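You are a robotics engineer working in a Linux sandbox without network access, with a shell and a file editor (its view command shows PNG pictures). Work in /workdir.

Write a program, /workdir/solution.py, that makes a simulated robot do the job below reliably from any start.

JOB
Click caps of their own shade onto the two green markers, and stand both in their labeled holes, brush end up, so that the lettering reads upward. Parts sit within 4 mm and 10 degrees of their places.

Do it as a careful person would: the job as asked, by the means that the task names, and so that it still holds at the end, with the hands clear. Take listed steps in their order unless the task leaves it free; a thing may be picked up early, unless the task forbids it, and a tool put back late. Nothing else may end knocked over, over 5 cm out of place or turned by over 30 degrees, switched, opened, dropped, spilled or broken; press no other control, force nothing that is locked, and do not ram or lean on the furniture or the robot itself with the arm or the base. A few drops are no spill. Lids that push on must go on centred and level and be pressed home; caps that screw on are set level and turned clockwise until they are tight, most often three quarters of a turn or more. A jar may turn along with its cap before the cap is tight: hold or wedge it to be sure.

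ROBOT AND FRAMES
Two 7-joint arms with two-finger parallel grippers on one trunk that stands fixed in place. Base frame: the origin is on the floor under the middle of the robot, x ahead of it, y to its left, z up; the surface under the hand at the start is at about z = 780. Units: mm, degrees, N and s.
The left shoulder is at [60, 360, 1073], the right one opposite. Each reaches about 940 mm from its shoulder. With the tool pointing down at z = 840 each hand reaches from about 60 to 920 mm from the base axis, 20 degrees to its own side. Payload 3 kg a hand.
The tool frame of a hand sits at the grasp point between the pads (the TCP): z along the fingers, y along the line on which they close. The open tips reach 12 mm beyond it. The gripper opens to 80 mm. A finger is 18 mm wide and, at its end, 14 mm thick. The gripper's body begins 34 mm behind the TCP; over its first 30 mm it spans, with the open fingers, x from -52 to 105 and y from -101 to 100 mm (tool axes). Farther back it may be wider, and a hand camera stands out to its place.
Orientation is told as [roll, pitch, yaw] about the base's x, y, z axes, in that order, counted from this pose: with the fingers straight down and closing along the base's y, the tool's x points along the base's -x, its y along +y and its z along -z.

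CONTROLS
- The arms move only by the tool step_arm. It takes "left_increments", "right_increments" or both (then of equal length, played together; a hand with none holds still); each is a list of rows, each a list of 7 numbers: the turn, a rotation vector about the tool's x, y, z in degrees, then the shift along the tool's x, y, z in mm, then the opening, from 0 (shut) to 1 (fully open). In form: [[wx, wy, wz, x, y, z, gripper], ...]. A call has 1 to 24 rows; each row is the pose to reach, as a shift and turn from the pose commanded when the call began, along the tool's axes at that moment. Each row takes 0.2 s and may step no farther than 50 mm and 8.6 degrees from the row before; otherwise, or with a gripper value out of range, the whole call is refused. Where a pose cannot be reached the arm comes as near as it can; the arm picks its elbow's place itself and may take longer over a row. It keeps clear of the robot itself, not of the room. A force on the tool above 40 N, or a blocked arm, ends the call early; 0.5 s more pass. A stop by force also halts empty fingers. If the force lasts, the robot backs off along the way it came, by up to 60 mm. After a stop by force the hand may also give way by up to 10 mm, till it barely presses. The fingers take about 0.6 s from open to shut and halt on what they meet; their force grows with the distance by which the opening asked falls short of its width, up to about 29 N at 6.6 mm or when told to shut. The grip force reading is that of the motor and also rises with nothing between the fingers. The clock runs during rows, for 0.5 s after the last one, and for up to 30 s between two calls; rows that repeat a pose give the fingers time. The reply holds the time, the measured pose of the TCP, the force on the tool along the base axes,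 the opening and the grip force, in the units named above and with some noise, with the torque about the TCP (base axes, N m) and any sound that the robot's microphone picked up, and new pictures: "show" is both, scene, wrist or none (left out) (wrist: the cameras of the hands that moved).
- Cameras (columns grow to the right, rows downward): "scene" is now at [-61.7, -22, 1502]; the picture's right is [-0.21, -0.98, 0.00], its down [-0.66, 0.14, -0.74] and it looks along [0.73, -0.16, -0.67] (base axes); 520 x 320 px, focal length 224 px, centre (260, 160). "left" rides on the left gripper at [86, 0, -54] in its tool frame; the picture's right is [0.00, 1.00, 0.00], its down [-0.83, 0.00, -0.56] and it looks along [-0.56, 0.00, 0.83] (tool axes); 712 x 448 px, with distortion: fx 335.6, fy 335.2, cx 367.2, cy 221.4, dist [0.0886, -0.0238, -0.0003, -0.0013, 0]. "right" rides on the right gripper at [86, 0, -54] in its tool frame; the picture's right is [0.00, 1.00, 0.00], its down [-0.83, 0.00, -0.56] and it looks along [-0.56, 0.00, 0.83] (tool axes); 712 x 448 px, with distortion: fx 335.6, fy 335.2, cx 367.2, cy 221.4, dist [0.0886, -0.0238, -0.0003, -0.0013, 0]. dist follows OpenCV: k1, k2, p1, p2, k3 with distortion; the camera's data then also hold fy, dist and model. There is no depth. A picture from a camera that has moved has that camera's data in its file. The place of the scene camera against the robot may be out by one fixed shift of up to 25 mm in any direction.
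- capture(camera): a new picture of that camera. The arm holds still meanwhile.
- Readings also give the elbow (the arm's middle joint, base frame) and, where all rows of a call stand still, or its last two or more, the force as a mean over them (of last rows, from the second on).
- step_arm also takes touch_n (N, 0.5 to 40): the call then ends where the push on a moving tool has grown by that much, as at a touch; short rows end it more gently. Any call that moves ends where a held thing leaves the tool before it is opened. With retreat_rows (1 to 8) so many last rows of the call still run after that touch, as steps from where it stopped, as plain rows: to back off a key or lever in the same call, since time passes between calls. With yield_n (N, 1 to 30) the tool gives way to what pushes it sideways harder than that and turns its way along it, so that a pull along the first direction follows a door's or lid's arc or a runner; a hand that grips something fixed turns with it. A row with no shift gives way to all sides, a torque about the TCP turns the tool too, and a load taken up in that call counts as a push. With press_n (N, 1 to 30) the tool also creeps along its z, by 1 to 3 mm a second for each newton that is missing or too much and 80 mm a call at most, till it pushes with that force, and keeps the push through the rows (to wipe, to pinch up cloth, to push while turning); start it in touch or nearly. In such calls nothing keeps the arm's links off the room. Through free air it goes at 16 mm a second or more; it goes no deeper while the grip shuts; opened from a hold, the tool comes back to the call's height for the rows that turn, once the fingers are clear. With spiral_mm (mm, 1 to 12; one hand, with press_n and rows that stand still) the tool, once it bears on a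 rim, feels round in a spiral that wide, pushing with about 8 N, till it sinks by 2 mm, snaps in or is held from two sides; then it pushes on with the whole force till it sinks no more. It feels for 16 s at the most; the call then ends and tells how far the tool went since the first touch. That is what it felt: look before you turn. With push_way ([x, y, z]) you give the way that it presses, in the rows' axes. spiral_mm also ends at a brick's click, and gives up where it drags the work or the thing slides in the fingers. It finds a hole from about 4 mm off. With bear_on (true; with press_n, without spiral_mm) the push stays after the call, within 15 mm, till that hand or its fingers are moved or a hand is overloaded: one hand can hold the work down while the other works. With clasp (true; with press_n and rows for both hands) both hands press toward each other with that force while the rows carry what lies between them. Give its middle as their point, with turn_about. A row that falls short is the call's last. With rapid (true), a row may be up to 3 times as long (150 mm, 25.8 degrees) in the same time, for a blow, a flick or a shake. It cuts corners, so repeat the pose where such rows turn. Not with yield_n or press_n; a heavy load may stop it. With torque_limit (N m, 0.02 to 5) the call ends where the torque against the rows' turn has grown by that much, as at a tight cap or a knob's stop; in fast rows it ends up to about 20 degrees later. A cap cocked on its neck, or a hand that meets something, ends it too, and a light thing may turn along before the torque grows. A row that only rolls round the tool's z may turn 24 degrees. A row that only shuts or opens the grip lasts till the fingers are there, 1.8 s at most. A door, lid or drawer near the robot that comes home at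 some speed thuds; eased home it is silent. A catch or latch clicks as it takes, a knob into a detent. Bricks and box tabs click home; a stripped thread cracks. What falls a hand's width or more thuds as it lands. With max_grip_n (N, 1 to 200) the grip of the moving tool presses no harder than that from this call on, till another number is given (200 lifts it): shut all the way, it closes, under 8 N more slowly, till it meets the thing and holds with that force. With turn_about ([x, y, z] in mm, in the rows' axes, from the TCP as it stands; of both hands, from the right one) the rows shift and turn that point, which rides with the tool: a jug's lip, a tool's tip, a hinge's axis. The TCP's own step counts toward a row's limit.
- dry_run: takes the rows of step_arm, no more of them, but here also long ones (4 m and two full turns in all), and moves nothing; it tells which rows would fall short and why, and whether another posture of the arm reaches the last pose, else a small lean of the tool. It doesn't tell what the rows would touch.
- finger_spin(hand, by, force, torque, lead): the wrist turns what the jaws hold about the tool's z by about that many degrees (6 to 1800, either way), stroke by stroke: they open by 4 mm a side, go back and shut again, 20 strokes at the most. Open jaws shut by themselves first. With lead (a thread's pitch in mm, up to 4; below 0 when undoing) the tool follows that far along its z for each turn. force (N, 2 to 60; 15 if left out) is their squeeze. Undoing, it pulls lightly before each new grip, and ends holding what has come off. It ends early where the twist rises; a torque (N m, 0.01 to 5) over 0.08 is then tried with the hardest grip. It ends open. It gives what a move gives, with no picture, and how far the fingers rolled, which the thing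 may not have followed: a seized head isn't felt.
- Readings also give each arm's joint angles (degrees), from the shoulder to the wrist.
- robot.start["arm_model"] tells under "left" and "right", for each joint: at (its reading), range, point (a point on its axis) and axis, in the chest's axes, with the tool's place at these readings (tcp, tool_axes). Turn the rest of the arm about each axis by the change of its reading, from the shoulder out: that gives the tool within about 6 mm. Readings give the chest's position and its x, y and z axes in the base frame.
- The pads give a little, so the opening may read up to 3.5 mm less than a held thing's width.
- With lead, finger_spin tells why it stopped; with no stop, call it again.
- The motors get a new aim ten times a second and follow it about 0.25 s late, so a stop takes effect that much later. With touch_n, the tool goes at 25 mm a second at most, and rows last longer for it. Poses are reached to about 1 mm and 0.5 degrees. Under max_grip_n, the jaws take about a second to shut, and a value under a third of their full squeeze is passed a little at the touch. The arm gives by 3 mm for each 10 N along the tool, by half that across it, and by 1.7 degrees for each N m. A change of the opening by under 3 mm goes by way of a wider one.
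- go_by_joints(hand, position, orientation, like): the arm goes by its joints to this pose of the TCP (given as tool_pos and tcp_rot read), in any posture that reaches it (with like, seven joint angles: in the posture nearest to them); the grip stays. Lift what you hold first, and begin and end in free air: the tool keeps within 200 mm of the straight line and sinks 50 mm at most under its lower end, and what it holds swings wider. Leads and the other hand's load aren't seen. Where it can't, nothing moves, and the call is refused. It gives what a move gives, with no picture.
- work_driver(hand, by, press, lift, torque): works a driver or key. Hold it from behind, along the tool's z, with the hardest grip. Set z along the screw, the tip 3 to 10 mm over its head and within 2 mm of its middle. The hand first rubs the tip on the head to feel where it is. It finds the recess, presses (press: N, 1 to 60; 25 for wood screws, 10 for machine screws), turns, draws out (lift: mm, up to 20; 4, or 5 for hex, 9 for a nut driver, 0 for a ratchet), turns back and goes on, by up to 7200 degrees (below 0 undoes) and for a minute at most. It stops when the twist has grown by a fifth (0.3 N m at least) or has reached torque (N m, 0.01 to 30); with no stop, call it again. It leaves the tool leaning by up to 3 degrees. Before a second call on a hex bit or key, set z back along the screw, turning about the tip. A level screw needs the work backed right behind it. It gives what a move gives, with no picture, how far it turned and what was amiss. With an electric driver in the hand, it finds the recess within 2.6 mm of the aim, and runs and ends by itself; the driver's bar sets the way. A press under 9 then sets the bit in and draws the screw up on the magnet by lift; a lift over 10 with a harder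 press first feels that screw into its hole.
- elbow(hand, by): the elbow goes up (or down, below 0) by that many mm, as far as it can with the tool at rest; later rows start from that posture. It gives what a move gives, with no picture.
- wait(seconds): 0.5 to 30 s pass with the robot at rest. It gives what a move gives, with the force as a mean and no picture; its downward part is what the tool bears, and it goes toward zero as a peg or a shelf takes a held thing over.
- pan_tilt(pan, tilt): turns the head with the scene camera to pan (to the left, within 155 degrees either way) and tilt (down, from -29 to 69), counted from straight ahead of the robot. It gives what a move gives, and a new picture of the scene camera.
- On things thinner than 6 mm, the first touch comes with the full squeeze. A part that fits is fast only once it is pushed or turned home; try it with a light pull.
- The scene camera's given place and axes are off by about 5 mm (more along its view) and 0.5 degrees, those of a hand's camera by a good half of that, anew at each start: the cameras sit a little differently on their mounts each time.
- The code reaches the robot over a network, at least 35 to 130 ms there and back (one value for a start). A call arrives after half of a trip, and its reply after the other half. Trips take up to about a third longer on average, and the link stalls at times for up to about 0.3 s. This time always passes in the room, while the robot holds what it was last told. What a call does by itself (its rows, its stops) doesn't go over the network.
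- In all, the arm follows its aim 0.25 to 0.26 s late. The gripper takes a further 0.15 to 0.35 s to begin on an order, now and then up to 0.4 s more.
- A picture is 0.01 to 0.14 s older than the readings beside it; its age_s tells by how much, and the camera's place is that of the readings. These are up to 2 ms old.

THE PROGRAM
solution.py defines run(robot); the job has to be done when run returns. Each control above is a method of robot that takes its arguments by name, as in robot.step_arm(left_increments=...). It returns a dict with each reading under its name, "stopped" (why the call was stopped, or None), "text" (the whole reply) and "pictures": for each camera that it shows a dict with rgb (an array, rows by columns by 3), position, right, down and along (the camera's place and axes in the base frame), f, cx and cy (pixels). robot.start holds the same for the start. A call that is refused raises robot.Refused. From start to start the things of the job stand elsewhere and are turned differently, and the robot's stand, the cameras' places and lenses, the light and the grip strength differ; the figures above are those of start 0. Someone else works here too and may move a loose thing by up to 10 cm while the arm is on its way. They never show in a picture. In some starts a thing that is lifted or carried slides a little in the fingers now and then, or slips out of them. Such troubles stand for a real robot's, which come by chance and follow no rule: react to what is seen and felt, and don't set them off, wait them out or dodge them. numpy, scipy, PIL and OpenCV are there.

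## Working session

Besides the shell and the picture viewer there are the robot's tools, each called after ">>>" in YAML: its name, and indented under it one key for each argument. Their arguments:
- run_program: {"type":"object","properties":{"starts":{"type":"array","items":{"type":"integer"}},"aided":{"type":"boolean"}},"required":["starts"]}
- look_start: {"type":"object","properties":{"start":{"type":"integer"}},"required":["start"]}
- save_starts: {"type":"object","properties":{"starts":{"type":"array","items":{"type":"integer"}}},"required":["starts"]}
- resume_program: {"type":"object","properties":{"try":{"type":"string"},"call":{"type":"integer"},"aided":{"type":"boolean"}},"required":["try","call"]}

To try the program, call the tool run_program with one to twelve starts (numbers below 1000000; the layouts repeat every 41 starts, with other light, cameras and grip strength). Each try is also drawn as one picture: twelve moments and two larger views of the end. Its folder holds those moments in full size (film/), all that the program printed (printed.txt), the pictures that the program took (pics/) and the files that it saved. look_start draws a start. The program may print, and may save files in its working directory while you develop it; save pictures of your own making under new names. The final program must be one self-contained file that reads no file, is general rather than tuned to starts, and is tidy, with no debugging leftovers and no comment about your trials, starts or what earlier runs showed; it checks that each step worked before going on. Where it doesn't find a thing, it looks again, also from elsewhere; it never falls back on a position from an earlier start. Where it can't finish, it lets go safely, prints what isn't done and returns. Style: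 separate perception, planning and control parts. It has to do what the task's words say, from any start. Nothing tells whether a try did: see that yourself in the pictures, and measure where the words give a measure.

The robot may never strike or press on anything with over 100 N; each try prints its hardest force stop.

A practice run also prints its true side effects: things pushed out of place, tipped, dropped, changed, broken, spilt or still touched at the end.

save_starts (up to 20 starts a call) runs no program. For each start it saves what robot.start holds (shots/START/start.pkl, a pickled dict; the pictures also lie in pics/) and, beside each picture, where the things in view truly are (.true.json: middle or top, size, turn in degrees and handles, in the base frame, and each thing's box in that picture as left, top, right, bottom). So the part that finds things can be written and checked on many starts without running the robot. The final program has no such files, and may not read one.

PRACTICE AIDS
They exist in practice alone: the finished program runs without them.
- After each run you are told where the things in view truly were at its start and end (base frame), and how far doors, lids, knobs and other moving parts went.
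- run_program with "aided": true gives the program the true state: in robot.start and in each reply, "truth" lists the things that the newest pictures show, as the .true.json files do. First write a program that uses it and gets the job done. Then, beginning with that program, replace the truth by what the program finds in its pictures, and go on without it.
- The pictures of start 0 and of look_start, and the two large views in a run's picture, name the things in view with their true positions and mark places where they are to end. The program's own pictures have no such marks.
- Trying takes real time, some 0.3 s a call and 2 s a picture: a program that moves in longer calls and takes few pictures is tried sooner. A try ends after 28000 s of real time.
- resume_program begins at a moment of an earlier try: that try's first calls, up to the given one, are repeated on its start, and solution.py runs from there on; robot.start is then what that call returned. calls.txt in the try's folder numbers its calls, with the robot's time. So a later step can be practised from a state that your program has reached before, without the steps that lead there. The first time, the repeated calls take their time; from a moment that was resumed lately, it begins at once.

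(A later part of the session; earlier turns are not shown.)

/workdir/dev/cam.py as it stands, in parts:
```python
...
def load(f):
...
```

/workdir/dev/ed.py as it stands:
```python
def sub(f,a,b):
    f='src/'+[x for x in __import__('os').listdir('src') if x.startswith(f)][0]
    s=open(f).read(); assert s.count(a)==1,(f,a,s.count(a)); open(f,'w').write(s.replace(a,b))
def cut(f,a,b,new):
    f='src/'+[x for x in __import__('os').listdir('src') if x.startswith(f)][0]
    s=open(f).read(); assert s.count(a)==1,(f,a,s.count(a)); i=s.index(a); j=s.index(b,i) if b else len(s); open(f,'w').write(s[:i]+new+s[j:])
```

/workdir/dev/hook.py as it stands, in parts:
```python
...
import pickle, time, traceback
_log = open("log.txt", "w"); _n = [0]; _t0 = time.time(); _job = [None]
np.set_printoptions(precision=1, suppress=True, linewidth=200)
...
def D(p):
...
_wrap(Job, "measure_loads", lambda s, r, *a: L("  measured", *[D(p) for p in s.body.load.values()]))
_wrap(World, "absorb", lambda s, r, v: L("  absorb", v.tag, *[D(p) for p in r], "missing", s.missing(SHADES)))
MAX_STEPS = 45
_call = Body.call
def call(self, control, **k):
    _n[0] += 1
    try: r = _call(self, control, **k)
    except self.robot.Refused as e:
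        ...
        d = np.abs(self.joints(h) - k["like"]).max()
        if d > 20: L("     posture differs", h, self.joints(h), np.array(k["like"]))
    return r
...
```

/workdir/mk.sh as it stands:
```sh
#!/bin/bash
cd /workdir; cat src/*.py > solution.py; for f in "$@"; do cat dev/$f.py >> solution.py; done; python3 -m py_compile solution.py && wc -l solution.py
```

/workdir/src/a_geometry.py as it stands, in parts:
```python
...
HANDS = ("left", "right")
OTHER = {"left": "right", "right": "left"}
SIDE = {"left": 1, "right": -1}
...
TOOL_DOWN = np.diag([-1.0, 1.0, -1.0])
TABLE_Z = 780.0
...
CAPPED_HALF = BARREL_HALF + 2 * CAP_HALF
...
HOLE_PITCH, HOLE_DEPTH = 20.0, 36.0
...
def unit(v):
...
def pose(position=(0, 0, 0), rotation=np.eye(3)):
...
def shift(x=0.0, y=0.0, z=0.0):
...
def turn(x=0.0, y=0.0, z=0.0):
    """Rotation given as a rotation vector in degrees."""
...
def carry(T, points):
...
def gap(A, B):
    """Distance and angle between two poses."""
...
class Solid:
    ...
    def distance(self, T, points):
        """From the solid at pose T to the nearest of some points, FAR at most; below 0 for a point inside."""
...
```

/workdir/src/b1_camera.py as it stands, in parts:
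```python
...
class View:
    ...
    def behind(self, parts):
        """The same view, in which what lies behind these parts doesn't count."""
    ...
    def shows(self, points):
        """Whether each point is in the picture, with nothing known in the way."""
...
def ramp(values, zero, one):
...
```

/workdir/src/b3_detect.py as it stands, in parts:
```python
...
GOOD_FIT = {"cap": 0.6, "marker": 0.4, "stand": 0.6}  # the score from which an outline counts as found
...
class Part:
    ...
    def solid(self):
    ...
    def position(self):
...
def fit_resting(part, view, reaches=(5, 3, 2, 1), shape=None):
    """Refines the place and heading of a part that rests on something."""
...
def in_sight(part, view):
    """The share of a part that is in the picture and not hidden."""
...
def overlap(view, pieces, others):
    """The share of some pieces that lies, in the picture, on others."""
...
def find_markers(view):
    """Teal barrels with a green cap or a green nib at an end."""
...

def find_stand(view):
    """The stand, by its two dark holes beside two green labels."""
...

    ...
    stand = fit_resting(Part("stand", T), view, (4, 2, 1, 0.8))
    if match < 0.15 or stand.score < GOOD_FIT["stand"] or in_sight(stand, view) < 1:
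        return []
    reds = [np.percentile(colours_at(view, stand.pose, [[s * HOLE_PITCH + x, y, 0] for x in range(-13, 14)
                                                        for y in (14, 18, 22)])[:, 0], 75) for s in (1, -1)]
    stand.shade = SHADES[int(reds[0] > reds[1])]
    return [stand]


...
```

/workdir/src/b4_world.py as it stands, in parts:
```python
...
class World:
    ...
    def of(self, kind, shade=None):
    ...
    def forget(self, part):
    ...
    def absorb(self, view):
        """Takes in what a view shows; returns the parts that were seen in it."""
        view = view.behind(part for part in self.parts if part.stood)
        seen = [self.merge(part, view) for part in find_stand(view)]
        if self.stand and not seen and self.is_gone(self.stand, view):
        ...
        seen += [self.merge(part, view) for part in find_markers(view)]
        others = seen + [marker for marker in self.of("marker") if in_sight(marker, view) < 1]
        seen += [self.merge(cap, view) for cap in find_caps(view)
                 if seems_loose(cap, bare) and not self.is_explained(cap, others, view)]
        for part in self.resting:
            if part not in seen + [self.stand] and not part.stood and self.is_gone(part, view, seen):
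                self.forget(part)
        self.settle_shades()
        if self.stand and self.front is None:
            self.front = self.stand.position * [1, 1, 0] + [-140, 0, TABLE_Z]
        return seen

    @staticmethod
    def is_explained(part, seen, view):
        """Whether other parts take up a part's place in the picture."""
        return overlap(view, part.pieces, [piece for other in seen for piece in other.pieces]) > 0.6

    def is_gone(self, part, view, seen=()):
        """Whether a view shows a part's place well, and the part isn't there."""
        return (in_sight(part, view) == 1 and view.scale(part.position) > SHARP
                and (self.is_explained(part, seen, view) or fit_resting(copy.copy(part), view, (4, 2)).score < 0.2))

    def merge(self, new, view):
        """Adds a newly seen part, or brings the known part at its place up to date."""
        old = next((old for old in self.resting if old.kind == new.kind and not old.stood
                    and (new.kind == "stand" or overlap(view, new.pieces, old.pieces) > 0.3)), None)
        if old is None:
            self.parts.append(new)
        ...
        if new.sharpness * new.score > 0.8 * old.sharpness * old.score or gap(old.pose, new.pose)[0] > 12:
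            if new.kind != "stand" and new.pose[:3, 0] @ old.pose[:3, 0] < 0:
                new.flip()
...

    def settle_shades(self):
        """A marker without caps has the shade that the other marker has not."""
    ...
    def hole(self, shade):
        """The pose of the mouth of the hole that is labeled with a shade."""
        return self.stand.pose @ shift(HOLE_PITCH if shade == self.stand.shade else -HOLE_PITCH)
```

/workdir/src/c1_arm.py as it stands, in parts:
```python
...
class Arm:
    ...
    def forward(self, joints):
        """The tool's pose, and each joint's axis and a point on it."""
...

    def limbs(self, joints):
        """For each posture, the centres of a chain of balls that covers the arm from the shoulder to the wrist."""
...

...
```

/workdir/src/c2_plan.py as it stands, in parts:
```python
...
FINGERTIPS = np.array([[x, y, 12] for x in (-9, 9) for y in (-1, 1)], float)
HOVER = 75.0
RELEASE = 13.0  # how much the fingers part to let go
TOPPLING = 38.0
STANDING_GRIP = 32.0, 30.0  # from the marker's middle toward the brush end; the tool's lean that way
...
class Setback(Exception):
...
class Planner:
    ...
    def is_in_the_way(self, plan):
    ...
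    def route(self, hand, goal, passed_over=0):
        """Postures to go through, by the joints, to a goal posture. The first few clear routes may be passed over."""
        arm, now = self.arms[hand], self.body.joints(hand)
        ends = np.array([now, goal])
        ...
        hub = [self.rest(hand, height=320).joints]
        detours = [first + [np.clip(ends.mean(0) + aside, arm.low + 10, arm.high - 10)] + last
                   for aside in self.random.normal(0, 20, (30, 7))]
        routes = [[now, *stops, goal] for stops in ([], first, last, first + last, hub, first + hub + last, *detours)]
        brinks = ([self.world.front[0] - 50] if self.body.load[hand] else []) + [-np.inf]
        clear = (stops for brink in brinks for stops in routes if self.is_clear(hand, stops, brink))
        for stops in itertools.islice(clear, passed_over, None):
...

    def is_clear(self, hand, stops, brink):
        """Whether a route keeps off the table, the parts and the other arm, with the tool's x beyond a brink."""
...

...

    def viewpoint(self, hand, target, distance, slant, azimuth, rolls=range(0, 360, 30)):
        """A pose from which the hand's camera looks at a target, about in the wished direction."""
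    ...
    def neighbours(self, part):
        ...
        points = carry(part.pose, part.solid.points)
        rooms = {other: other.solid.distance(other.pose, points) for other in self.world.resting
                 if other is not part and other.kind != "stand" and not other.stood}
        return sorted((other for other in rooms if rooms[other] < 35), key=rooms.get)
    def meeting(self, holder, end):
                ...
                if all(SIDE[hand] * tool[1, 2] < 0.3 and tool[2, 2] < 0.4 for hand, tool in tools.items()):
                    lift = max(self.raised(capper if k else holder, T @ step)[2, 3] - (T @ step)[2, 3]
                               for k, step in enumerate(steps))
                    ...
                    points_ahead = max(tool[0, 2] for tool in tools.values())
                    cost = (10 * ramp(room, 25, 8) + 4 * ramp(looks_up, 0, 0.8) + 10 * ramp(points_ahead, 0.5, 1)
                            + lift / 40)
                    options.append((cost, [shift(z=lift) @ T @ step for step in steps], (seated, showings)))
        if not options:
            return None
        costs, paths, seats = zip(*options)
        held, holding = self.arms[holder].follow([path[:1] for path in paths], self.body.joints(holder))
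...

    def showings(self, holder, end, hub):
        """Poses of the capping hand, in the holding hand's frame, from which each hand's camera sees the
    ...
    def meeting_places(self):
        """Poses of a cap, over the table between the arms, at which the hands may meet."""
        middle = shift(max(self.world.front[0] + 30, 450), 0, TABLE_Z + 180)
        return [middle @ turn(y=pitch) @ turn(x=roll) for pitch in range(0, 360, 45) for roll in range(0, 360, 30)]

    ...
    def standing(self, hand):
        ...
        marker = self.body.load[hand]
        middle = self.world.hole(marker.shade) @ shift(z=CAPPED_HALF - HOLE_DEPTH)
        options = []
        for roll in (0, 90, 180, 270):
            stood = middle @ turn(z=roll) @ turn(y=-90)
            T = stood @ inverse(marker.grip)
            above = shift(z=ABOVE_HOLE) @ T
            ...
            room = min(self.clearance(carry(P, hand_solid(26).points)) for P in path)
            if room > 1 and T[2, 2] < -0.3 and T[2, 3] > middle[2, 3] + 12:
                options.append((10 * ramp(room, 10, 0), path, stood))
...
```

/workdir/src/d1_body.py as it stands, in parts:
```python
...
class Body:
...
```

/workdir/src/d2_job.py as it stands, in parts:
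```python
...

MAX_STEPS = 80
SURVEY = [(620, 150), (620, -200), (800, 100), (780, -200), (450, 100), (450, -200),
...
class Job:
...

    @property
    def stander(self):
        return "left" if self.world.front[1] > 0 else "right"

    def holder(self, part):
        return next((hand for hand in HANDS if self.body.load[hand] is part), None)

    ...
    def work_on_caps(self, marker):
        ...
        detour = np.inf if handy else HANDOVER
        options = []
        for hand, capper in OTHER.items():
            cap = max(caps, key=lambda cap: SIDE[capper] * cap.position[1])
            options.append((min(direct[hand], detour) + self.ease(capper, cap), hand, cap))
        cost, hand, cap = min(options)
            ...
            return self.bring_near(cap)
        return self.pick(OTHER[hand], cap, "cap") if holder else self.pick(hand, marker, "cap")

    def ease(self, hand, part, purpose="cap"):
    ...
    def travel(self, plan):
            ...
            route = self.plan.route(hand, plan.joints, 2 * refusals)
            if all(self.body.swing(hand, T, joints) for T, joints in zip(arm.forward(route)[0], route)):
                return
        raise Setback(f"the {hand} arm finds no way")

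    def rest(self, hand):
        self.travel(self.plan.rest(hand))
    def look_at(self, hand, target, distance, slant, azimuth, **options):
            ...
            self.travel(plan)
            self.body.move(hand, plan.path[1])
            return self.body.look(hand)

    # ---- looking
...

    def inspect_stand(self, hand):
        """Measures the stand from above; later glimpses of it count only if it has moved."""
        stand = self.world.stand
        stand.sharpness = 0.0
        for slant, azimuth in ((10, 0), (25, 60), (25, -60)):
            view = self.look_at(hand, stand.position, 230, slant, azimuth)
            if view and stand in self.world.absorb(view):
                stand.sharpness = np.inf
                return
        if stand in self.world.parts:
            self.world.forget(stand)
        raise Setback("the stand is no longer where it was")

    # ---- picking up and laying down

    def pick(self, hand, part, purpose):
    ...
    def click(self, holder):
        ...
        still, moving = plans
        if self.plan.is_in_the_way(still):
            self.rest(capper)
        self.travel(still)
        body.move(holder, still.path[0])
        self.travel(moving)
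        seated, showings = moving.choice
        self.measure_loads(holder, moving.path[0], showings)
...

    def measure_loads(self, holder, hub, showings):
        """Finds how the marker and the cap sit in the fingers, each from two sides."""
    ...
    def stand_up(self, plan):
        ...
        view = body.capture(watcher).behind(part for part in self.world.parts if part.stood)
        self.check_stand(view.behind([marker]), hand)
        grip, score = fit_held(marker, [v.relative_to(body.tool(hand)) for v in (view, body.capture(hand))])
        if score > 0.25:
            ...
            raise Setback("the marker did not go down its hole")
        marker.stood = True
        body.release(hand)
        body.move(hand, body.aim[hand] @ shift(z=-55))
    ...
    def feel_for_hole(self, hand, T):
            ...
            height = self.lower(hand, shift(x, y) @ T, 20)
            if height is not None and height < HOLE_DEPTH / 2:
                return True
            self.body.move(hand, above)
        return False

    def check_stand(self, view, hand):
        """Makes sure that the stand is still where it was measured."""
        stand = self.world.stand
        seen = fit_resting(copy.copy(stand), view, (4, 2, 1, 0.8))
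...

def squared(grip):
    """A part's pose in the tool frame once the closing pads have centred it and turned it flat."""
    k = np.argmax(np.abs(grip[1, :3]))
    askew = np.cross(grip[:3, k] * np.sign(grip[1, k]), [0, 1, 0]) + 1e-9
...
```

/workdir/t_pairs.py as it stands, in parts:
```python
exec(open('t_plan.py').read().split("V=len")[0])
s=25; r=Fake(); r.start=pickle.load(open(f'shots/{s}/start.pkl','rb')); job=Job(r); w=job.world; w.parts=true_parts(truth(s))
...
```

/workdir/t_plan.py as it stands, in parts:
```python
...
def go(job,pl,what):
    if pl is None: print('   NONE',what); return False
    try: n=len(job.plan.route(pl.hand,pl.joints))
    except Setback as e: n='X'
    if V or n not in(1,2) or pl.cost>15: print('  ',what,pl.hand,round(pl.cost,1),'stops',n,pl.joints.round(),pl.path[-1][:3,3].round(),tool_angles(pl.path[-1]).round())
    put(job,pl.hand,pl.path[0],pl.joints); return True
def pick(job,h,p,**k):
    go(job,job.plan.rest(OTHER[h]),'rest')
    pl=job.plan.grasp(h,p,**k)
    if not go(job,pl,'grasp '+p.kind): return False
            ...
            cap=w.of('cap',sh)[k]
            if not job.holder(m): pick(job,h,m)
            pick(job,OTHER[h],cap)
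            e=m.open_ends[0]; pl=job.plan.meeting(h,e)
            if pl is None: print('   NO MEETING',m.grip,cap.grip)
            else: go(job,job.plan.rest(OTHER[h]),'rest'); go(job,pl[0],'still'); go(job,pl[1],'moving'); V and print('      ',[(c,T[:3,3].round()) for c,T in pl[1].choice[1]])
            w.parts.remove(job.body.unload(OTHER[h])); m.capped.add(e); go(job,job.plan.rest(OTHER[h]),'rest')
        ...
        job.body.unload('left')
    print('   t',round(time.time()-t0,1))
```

View /workdir/v/r.png

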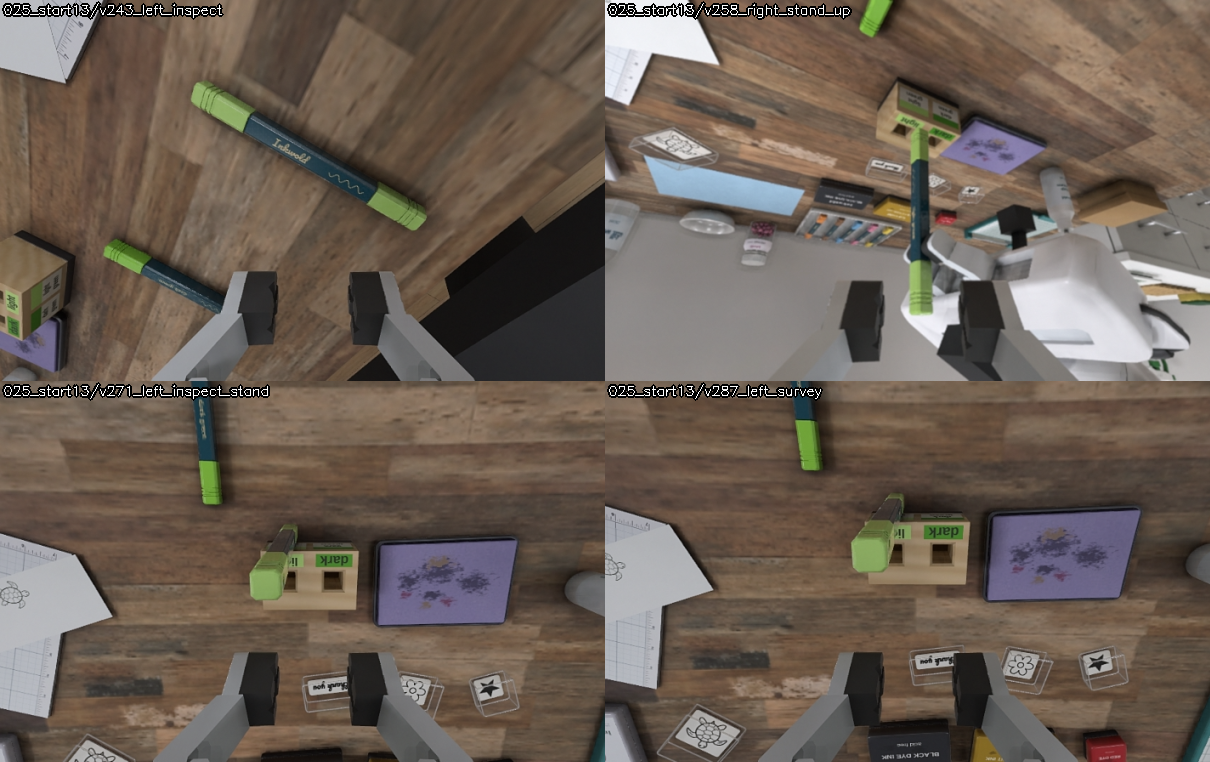

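```bash
cd /workdir && cp -r src old/src_25 && cat > /tmp/e2.py <<'EOF'
exec(open('dev/ed.py').read())
# --- stand: only from above, with all of its top in the picture
sub('b3','''    if match < 0.15 or stand.score < GOOD_FIT["stand"] or in_sight(stand, view) < 1:
        return []
''','''    if match < 0.15 or stand.score < GOOD_FIT["stand"] or not shows_top(stand, view):
        return None
''')
sub('b3','    return [stand]\n','    return stand\n')
sub('b3','def find_stand(view):','''def shows_top(stand, view):
    """Whether a view looks down on the stand and has nearly all of it in sight."""
    steep = unit(view.camera[:3, 3] - stand.position)[2] > 0.7
    return steep and view.shows(carry(stand.pose, stand.solid.points * [1, 1, 0])).mean() > 0.7


def find_stand(view):''')
cut('b4','        seen = [self.merge(part, view) for part in find_stand(view)]','        others = seen','''        self.follow_stand(view)
        bare, view = view, view.behind(self.of("stand"))
        seen = [self.merge(part, view) for part in find_markers(view)]
''')
cut('b4','        self.settle_shades()\n','    @staticmethod','''        self.settle_shades()
        return seen

    def follow_stand(self, view):
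        """Drops the stand if a view shows that it has left its place, and looks for it while it is unknown."""
        if self.stand and shows_top(self.stand, view) and not self.is_in_place(self.stand, view):
            self.forget(self.stand)
        if not self.stand and (stand := find_stand(view)):
            self.parts.append(stand)
            if self.front is None:
                self.front = stand.position * [1, 1, 0] + [-140, 0, TABLE_Z]

    @staticmethod
    def is_in_place(part, view, within=5.0):
        seen = fit_resting(copy.copy(part), view, (4, 2, 1, 0.8))
        return seen.score > GOOD_FIT[part.kind] and gap(seen.pose, part.pose)[0] < within

''')
sub('b4','''        old = next((old for old in self.resting if old.kind == new.kind and not old.stood
                    and (new.kind == "stand" or overlap(view, new.pieces, old.pieces) > 0.3)), None)
''','''        old = next((old for old in self.loose
                    if old.kind == new.kind and overlap(view, new.pieces, old.pieces) > 0.3), None)
''')
sub('b4','if new.kind != "stand" and new.pose[:3, 0]','if new.pose[:3, 0]')
sub('b4','''        for part in self.resting:
            if part not in seen + [self.stand] and not part.stood and self.is_gone(part, view, seen):
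''','''        for part in self.loose:
            if part not in seen and self.is_gone(part, view, seen):
''')
sub('b4','def is_gone(self, part, view, seen=()):','def is_gone(self, part, view, seen):')
sub('b4','''    @property
    def stand(self):''','''    @property
    def loose(self):
        return [part for part in self.resting if part.kind != "stand" and not part.stood]

    @property
    def stand(self):''')
sub('b4','''        return self.stand.pose @ shift(HOLE_PITCH if shade == self.stand.shade else -HOLE_PITCH)
''','''        return self.stand.pose @ shift(HOLE_PITCH if shade == self.stand.shade else -HOLE_PITCH)

    def place(self, shade):
        """The pose of a marker that stands in its hole, brush end up."""
        return self.hole(shade) @ shift(z=CAPPED_HALF - HOLE_DEPTH) @ turn(y=-90)
''')
sub('b4','''            self.parts.append(stand)
            if self.front''','''            self.parts.append(stand)
            for marker in self.parts:
                if marker.stood:
                    marker.pose = self.place(marker.shade)
            if self.front''')
sub('c2','''        middle = self.world.hole(marker.shade) @ shift(z=CAPPED_HALF - HOLE_DEPTH)
        options = []
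        for roll in (0, 90, 180, 270):
            stood = middle @ turn(z=roll) @ turn(y=-90)
''','''        options = []
        for roll in (0, 90, 180, 270):
            stood = self.world.place(marker.shade) @ turn(x=roll)
''')
sub('c2','T[2, 3] > middle[2, 3] + 12','T[2, 3] > stood[2, 3] + 12')
sub('c2','''for other in self.world.resting
                 if other is not part and other.kind != "stand" and not other.stood}''','''for other in self.world.loose if other is not part}''')
cut('d2','    def inspect_stand(self','    # ---- picking up','''    def inspect_stand(self, hand):
        """Measures the stand from straight above."""
        stand = self.world.stand
        for slant, azimuth in ((10, 0), (25, 60), (25, -60)):
            view = self.look_at(hand, stand.position, 230, slant, azimuth)
            if view:
                self.world.absorb(view)
                if stand is not self.world.stand:
                    raise Setback("the stand has moved")
                view = view.behind(part for part in self.world.parts if part.stood)
                if shows_top(stand, view):
                    return fit_resting(stand, view, (4, 2, 1, 0.8))
        raise Setback("can't see the stand from above")

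''')
cut('d2','    def check_stand(self','\n\ndef squared','')
s=open('src/d2_job.py').read().replace("return False\n\n\n\ndef squared","return False\n\n\ndef squared"); open('src/d2_job.py','w').write(s)
sub('d2','''        self.check_stand(view.behind([marker]), hand)
''','''        if not self.world.is_in_place(self.world.stand, view.behind([marker]), 6):
            self.world.forget(self.world.stand)
            raise Setback("the stand has moved")
''')
sub('d2','''            if height is not None and height < HOLE_DEPTH / 2:
                return True
''','''            if height is None or height < HOLE_DEPTH / 2:
                return height is not None and abs(height) < 6
''')
sub('d2','''            body.move(hand, plan.path[1])
            self.inspect_stand(watcher)
''','''            body.move(hand, shift(z=plan.path[1][2, 3] - body.aim[hand][2, 3]) @ body.aim[hand])
            self.inspect_stand(watcher)
''')
sub('d2','''        marker.stood = True
''','''        marker.stood = True
''')
# --- careful carrying
cut('c2','        brinks = (','    def is_clear','''        brinks = ([self.world.front[0], self.world.front[0] - 50] if self.body.load[hand] else []) + [-np.inf]
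        clear = (stops for brink in brinks for stops in routes if self.is_clear(hand, stops, brink))
        for stops in itertools.islice(clear, passed_over, None):
            return np.vstack([self.hops(hand, a, b) for a, b in zip(stops, stops[1:])])

    def hops(self, hand, start, end):
        """Postures from one to another; with a load they lie close together, so that it is never swung fast."""
        places = self.arms[hand].forward(np.linspace(start, end, 10))[0][:, :3, 3]
        length = np.linalg.norm(np.diff(places, axis=0), axis=1).sum() if self.body.load[hand] else 0
        return np.linspace(start, end, 2 + int(max(np.abs(end - start).max() / 130, length / HOP)))[1:]

''')
sub('c2','''        """Postures to go through, by the joints, to a goal posture. The first few clear routes may be passed over."""
''','''        """Postures to go through, by the joints, to a goal posture, or None. The first few routes may be passed over.

        A load is kept well in from the table's edge, if that can be done.
        """
''')
sub('c2',"HOVER = 75.0\n","HOVER = 75.0\nHOP = 70.0\n")
cut('c2','    def rest(self','    def viewpoint','''    def rest(self, hand, height=None):
        """Where a hand waits: over the table, on its own side; with a load, lower and farther in."""
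        inward, usual = (35, 165) if self.body.load[hand] else (-10, 220)
        x = self.body.tool(hand)[0, 3] if self.world.front is None else self.world.front[0] + inward
        T = pose((x, SIDE[hand] * 420, TABLE_Z + (height or usual)), TOOL_DOWN)
        return self.best(hand, [(0, [self.raised(hand, T)], None)])

''')
sub('c2','''        middle = shift(max(self.world.front[0] + 30, 450), 0, TABLE_Z + 180)
''','''        x, y, _ = self.world.front
        middle = shift(max(x + 30, 450), np.sign(y) * np.clip(abs(y) - 240, -80, 0), TABLE_Z + 180)
''')
sub('c2','''        """Poses of a cap, over the table between the arms, at which the hands may meet."""''','''        """Poses of a cap, between the arms and well to one side of the stand, at which the hands may meet."""''')
sub('d2','''            if all(self.body.swing(hand, T, joints) for T, joints in zip(arm.forward(route)[0], route)):
''','''            if route is None:
                break
            if all(self.body.swing(hand, T, joints) for T, joints in zip(arm.forward(route)[0], route)):
''')
sub('d2','''        if self.plan.is_in_the_way(still):
            self.rest(capper)
        self.travel(still)
        body.move(holder, still.path[0])
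        self.travel(moving)
''','''        self.gather(still, moving)
''')
sub('d2','    def measure_loads(self','''    def gather(self, still, moving):
        """Brings both hands to where they meet; the holding hand goes first unless the other is in its way."""
        blocked = self.plan.is_in_the_way(still)
        if blocked and not self.plan.is_in_the_way(moving):
            self.travel(moving)
            blocked = self.plan.route(still.hand, still.joints) is None
        if blocked:
            self.rest(moving.hand)
        for plan in (still, moving):
            self.travel(plan)
            self.body.move(plan.hand, plan.path[0])

    def measure_loads(self''')
sub('d2','''        return self.pick(OTHER[hand], cap, "cap") if holder else self.pick(hand, marker, "cap")
''','''        # The hand away from the stand picks first, as there is more room to wait on its side.
        if holder or hand == self.stander and cap.grip is None:
            return self.pick(OTHER[hand], cap, "cap")
        return self.pick(hand, marker, "cap")
''')
sub('d2','MAX_STEPS = 80','MAX_STEPS = 200')
s=open('dev/hook.py').read()
s=s.replace('MAX_STEPS = 45','MAX_STEPS = 110')
s=s.replace('''    _n[0] += 1
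''','''    _n[0] += 1; t0 = self.state["clock"]; j0 = {h: (self.joints(h), self.tool(h)) for h in HANDS}
''').replace('''        if d > 20:''','''        print(h, bool(self.load[h]), round(self.state["clock"] - t0, 2), np.abs(self.joints(h) - j0[h][0]).max().round(1), round(gap(self.tool(h), j0[h][1])[0]), self.tool(h)[:3, 3], file=_hops); _hops.flush()
        if d > 20:''').replace('_log = open("log.txt", "w");','_log = open("log.txt", "w"); _hops = open("hops.txt", "w");')
s=s.replace('*[D(p) for p in r], "missing"','*[D(p) for p in r], D(s.stand) if s.stand and s.stand.position[0] != getattr(s, "_sx", 0) and not setattr(s, "_sx", s.stand.position[0]) else "", "missing"')
open('dev/hook.py','w').write(s)
s=open('t_plan.py').read()
s=s.replace("try: n=len(job.plan.route(pl.hand,pl.joints))\n    except Setback as e: n='X'\n    if V or n not in(1,2) or","r=job.plan.route(pl.hand,pl.joints); n='X' if r is None else len(r)\n    if r is not None and job.body.load[pl.hand]:\n        P=job.plan.arms[pl.hand].forward(r)[0][:,:3,3]; STAT.append((what,n,round(P[:,0].min()-job.world.front[0]+165),round(P[:,2].max()-780)))\n    if V or n=='X' or")
s=s.replace("def pick(job,h,p,**k):\n    go(job,job.plan.rest(OTHER[h]),'rest')","STAT=[]\ndef pick(job,h,p,**k):\n    go(job,job.plan.rest(OTHER[h]),'rest')")
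s=s.replace("""            if not job.holder(m): pick(job,h,m)
            pick(job,OTHER[h],cap)""","""            if h=='left': pick(job,'right',cap)
            if not job.holder(m): pick(job,h,m)
            if h=='right': pick(job,OTHER[h],cap)""")
s=s.replace("else: go(job,job.plan.rest(OTHER[h]),'rest'); go(job,pl[0],'still'); go(job,pl[1],'moving');","""else:
                b=job.plan.is_in_the_way(pl[0]); done=False
                if b and not job.plan.is_in_the_way(pl[1]): go(job,pl[1],'moving1'); b=job.plan.route(h,pl[0].joints) is None; done=not b
                if b: go(job,job.plan.rest(OTHER[h]),'aside')
                go(job,pl[0],'still'); done or go(job,pl[1],'moving');""")
s=s.replace("    print('   t',","    print('   ',' '.join(f'{a}:{n}/{e}/{z}' for a,n,e,z in STAT if n>1)); STAT.clear()\n    print('   t',")
open('t_plan.py','w').write(s)
EOF
python3 /tmp/e2.py && ./mk.sh hook && export OMP_NUM_THREADS=1 && (python3 t_plan.py 0 7 > /tmp/p1.txt & python3 t_plan.py 9 15 > /tmp/p2.txt; wait; cat /tmp/p1.txt /tmp/p2.txt | grep -v "^   t " | cut -c1-330)
```

```text
1937 solution.py
0 [710. 112. 826.] []
    rest:7/200/165 still:6/199/249 moving:7/195/416 lay:15/154/320 rest:3/200/165 still:11/149/387 moving:6/267/326 rest:13/149/387 still:8/175/287 moving:5/205/377 lay:15/130/320 stand:3/195/244 stand:8/130/344
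1 [560. 262. 826.] []
    rest:9/200/183 still:8/201/335 moving:8/195/395 lay:13/165/320 rest:4/200/165 moving1:7/179/282 still:7/187/280 rest:7/186/241 still:9/185/287 moving:6/196/386 lay:14/130/320 stand:7/165/245 stand:8/165/344
2 [660. 112. 826.] []
   grasp cap left 35.0 stops 2 [  10.   68.   40.   55.  -41.   36. -195.] [ 808. -104.  801.] [-11.  32. 117.]
    rest:7/200/166 still:10/202/349 moving:7/195/410 lay:6/145/349 rest:3/200/165 still:6/169/271 moving:15/200/320 rest:6/170/238 still:8/168/265 moving:5/232/347 lay:13/130/320 stand:4/188/244 stand:8/130/344
3 [560. 212. 826.] []
    rest:8/200/175 still:7/201/335 moving:7/195/395 lay:13/165/320 rest:4/200/165 still:7/184/280 moving:13/193/320 rest:7/184/240 moving1:6/196/386 still:9/191/287 lay:13/165/320 stand:5/217/244 stand:8/165/344
4 [510. 162. 826.] []
    rest:8/200/175 still:6/251/242 moving:7/232/395 lay:6/183/335 rest:3/200/165 still:6/200/280 moving:7/234/282 rest:6/200/234 moving1:5/246/386 still:8/200/287 lay:13/165/320 stand:4/233/244 stand:7/200/344
5 [560. 112. 826.] []
    rest:7/200/167 still:6/201/242 moving:7/195/395 lay:5/145/243 rest:4/200/166 still:6/173/280 moving:15/192/321 rest:8/189/380 still:8/182/287 moving:10/196/486 lay:13/165/320 stand:4/213/244 stand:8/130/344
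6 [510. 212. 826.] []
    rest:8/200/176 still:6/248/242 moving:7/237/395 lay:6/186/335 rest:4/200/165 moving1:6/214/282 still:7/201/280 rest:6/200/243 moving1:5/246/386 still:9/200/287 lay:15/130/320 stand:4/183/244 stand:8/200/344
9 [510. 262. 826.] []
    rest:9/200/191 still:6/248/242 moving:8/235/395 lay:6/185/335 rest:4/200/165 moving1:7/206/282 still:7/205/280 rest:7/200/252 still:7/237/353 moving:6/246/265 lay:4/130/281 stand:7/130/245 stand:7/215/344
10 [660. 262. 826.] []
   grasp marker left 15.5 stops 1 [12. 52.  3. 58. -4. 81. -7.] [772. 186. 794.] [ -0.  12. -23.]
    rest:9/200/172 still:4/256/224 moving:7/124/365 lay:3/165/197 rest:4/200/165 moving1:6/172/282 still:7/186/280 rest:7/186/239 still:9/183/287 moving:6/196/386 lay:14/130/320 stand:5/192/244 stand:8/165/344
11 [560. 162. 826.] []
    rest:8/200/172 still:6/201/242 moving:7/195/395 lay:5/145/243 rest:4/200/166 still:6/174/280 moving:15/192/320 rest:9/189/380 still:8/183/287 moving:5/196/386 lay:13/165/320 stand:4/214/244 stand:8/130/344
12 [610. 262. 826.] []
    rest:9/200/166 still:8/201/335 moving:8/195/395 lay:6/165/335 rest:4/200/165 moving1:6/174/282 still:7/183/280 rest:7/184/240 still:9/182/287 moving:6/196/386 lay:14/130/320 stand:5/192/244 stand:8/165/344
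13 [560. 112. 826.] []
    rest:7/200/166 still:6/201/242 moving:7/195/395 lay:5/145/243 rest:3/200/165 still:6/173/280 moving:15/192/321 rest:8/189/380 still:8/182/287 moving:16/185/397 lay:13/165/320 stand:4/213/244 stand:8/130/344
14 [610. 312. 826.] []
    rest:10/200/174 still:8/201/335 moving:8/195/395 lay:7/165/335 rest:5/200/165 still:7/184/280 moving:13/184/320 rest:7/185/240 still:9/183/287 moving:6/196/386 lay:15/165/320 stand:5/220/244 stand:8/165/344
```

```bash
cd /workdir && cat > /tmp/e3.py <<'EOF'
exec(open('dev/ed.py').read())
sub('c2','''        routes = [[now, *stops, goal] for stops in ([], first, last, first + last, hub, first + hub + last, *detours)]
''','''        routes = [[now, *stops, goal] for stops in ([], first, last, first + last, hub, first + hub + last, *detours)]
        routes.sort(key=lambda stops: sum(arm.distance(a, b) + 60 for a, b in zip(stops, stops[1:])))
''')
sub('c2','''        places = self.arms[hand].forward(np.linspace(start, end, 10))[0][:, :3, 3]
        length = np.linalg.norm(np.diff(places, axis=0), axis=1).sum() if self.body.load[hand] else 0
''','''        length = self.arms[hand].distance(start, end) if self.body.load[hand] else 0
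''')
sub('c1','''    def limbs(self''','''    def distance(self, start, end):
        """How far the tool travels from one posture to another."""
        places = self.forward(np.linspace(start, end, 10))[0][:, :3, 3]
        return np.linalg.norm(np.diff(places, axis=0), axis=1).sum()

    def limbs(self''')
sub('c2','''        detours = [first + [np.clip(ends.mean(0) + aside, arm.low + 10, arm.high - 10)] + last
                   for aside in self.random.normal(0, 20, (30, 7))]
''','''        asides = np.clip(ends.mean(0) + self.random.normal(0, 20, (30, 7)), arm.low + 10, arm.high - 10)
        detours = [[aside] for aside in asides] + [first + [aside] + last for aside in asides]
''')
sub('c2','''                    cost = (10 * ramp(room, 25, 8) + 4 * ramp(looks_up, 0, 0.8) + 10 * ramp(points_ahead, 0.5, 1)
                            + lift / 40)
''','''                    highest = max((T @ step)[2, 3] for step in steps) + lift - place[2, 3]
                    cost = (10 * ramp(room, 25, 8) + 4 * ramp(looks_up, 0, 0.8) + 10 * ramp(points_ahead, 0.5, 1)
                            + highest / 35)
''')
EOF
python3 /tmp/e3.py && ./mk.sh hook && export OMP_NUM_THREADS=1 && (python3 t_plan.py 0 5 > /tmp/p1.txt & python3 t_plan.py 10 15 > /tmp/p2.txt; wait; cat /tmp/p1.txt /tmp/p2.txt | cut -c1-300)
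```

```text
1943 solution.py
0 [710. 112. 826.] []
   still right 16.4 stops 8 [-18.  23.  30. 125. 121.  83. -18.] [ 641.  -86. 1067.] [120.  45.  -0.]
   moving left 16.4 stops 5 [  -3.   29.   25.   87.   64.   91. -153.] [ 601.  -73. 1118.] [ 72. -50. 164.]
    rest:7/200/165 still:6/199/249 moving:7/195/416 lay:6/154/258 rest:3/200/165 still:7/149/287 moving:6/267/309 rest:9/190/269 still:8/175/287 moving:5/205/377 lay:10/130/387 stand:3/195/244 stand:8/130/344
   t 27.3
1 [560. 262. 826.] []
    rest:9/200/183 still:5/201/235 moving:8/195/395 lay:5/165/219 rest:4/200/165 moving1:6/195/263 still:7/187/280 rest:7/186/241 still:8/187/314 moving:6/196/386 lay:6/130/270 stand:5/195/244 stand:8/204/344
   t 28.2
2 [660. 112. 826.] []
   grasp cap left 35.0 stops 2 [  10.   68.   40.   55.  -41.   36. -195.] [ 808. -104.  801.] [-11.  32. 117.]
    rest:7/200/166 still:8/197/396 moving:7/195/410 lay:5/148/247 rest:3/200/165 still:6/169/271 moving:7/225/283 rest:6/170/238 still:8/168/265 moving:5/232/347 lay:6/130/280 stand:4/188/244 stand:8/130/344
   t 30.9
3 [560. 212. 826.] []
    rest:8/200/175 still:5/201/235 moving:7/195/395 lay:5/165/224 rest:4/200/165 still:7/184/280 moving:8/192/245 rest:7/184/240 moving1:6/196/386 still:7/194/295 lay:6/165/265 stand:5/217/244 stand:8/205/336
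   t 22.5
4 [510. 162. 826.] []
    rest:8/200/175 still:5/212/270 moving:7/252/375 lay:3/147/223 rest:3/200/165 still:6/200/280 moving:7/245/254 rest:6/200/234 moving1:5/246/386 still:6/202/291 lay:7/165/258 stand:4/233/244 stand:8/130/344
   t 22.5
10 [660. 262. 826.] []
   grasp marker left 15.5 stops 1 [12. 52.  3. 58. -4. 81. -7.] [772. 186. 794.] [ -0.  12. -23.]
    rest:9/200/172 still:4/256/224 moving:7/124/365 lay:3/165/197 rest:4/200/165 moving1:5/188/260 still:7/186/280 rest:7/186/239 still:8/189/352 moving:6/196/386 lay:5/130/330 stand:5/192/244 stand:8/165/344
   t 30.0
11 [560. 162. 826.] []
    rest:8/200/172 still:6/162/279 moving:7/244/374 lay:5/147/245 rest:4/200/165 still:6/175/280 moving:7/195/276 rest:6/170/244 still:6/195/246 moving:5/195/315 lay:5/165/239 stand:4/214/244 stand:8/185/406
   t 29.9
12 [610. 262. 826.] []
    rest:9/200/166 still:5/230/231 moving:8/113/319 lay:5/165/243 rest:4/200/165 moving1:5/193/266 still:7/183/280 rest:7/184/240 still:8/187/328 moving:6/196/386 lay:5/130/332 stand:5/192/244 stand:8/165/344
   t 24.7
13 [560. 112. 826.] []
    rest:7/200/166 still:5/162/280 moving:7/242/374 lay:5/147/246 rest:3/200/165 still:6/173/280 moving:7/195/285 rest:6/170/245 still:6/195/247 moving:8/195/407 lay:4/162/193 stand:4/213/244 stand:8/130/344
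   t 24.2
14 [610. 312. 826.] []
    rest:10/200/174 still:5/201/235 moving:8/195/395 lay:5/165/243 rest:5/200/165 still:7/184/280 moving:6/180/243 rest:7/185/240 still:9/189/344 moving:6/196/386 lay:9/161/387 stand:5/220/244 stand:8/186/320
   t 24.3
```

```bash
cd /workdir && cat > /tmp/e4.py <<'EOF'
exec(open('dev/ed.py').read())
cut('c2','                    lift = max(self.raised(capper','        if not options:\n            return None\n        costs, paths','''                    path = [T @ step for step in steps]
                    lift = max(self.raised(capper if k else holder, P)[2, 3] - P[2, 3] for k, P in enumerate(path))
                    path = [shift(z=lift) @ P for P in path]
                    cost = 10 * ramp(room, 25, 8) + self.awkwardness(tools, path)
                    options.append((cost, path, (seated, showings)))
''')
sub('c2','    def showings(self','''    def awkwardness(self, tools, path):
        """What speaks against a meeting: cameras looking up, wrists near the trunk, loads high or near the edge."""
        looks_up = max((tool @ self.body.mount[hand])[2, 2] for hand, tool in tools.items())
        points_ahead = max(tool[0, 2] for tool in tools.values())
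        x, _, z = (np.array(path)[:, :3, 3] - self.world.front).T
        return (4 * ramp(looks_up, 0, 0.8) + 10 * ramp(points_ahead, 0.5, 1)
                + (z.max() - 200) / 35 + 10 * ramp(x.min(), 10, -70))

    def showings(self''')
EOF
python3 /tmp/e4.py && ./mk.sh hook && export OMP_NUM_THREADS=1 && python3 t_plan.py 12 13 | cut -c1-300; grep -n "is_gone\|check_stand\|sharpness = " src/*.py | cut -c1-150
```

```text
1948 solution.py
12 [610. 262. 826.] []
   still left 19.4 stops 5 [  -0.   30.   28.   99.   34.   81. -154.] [535.   3. 990.] [  30.  -45. -180.]
   moving right 19.4 stops 8 [  30.  -19.   20.  143.  -52.   35. -121.] [ 493.    0. 1024.] [  27.   38. -141.]
    rest:9/200/166 still:5/230/231 moving:8/113/319 lay:5/165/243 rest:4/200/165 moving1:4/232/204 still:7/189/280 rest:7/190/255 still:8/187/328 moving:6/196/386 lay:5/130/332 stand:5/192/244 stand:8/165/344
   t 20.5
src/b3_detect.py:81:    part.sharpness = view.scale(part.position)
src/b4_world.py:53:            if part not in seen and self.is_gone(part, view, seen):
src/b4_world.py:80:    def is_gone(self, part, view, seen):
src/b4_world.py:96:            old.capped, old.score, old.sharpness = new.capped, new.score, new.sharpness
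src/d2_job.py:233:            part.pose, part.sharpness = was, 0.0
src/d2_job.py:273:        part.pose, part.sharpness = plan.choice.pose, 0.0
```

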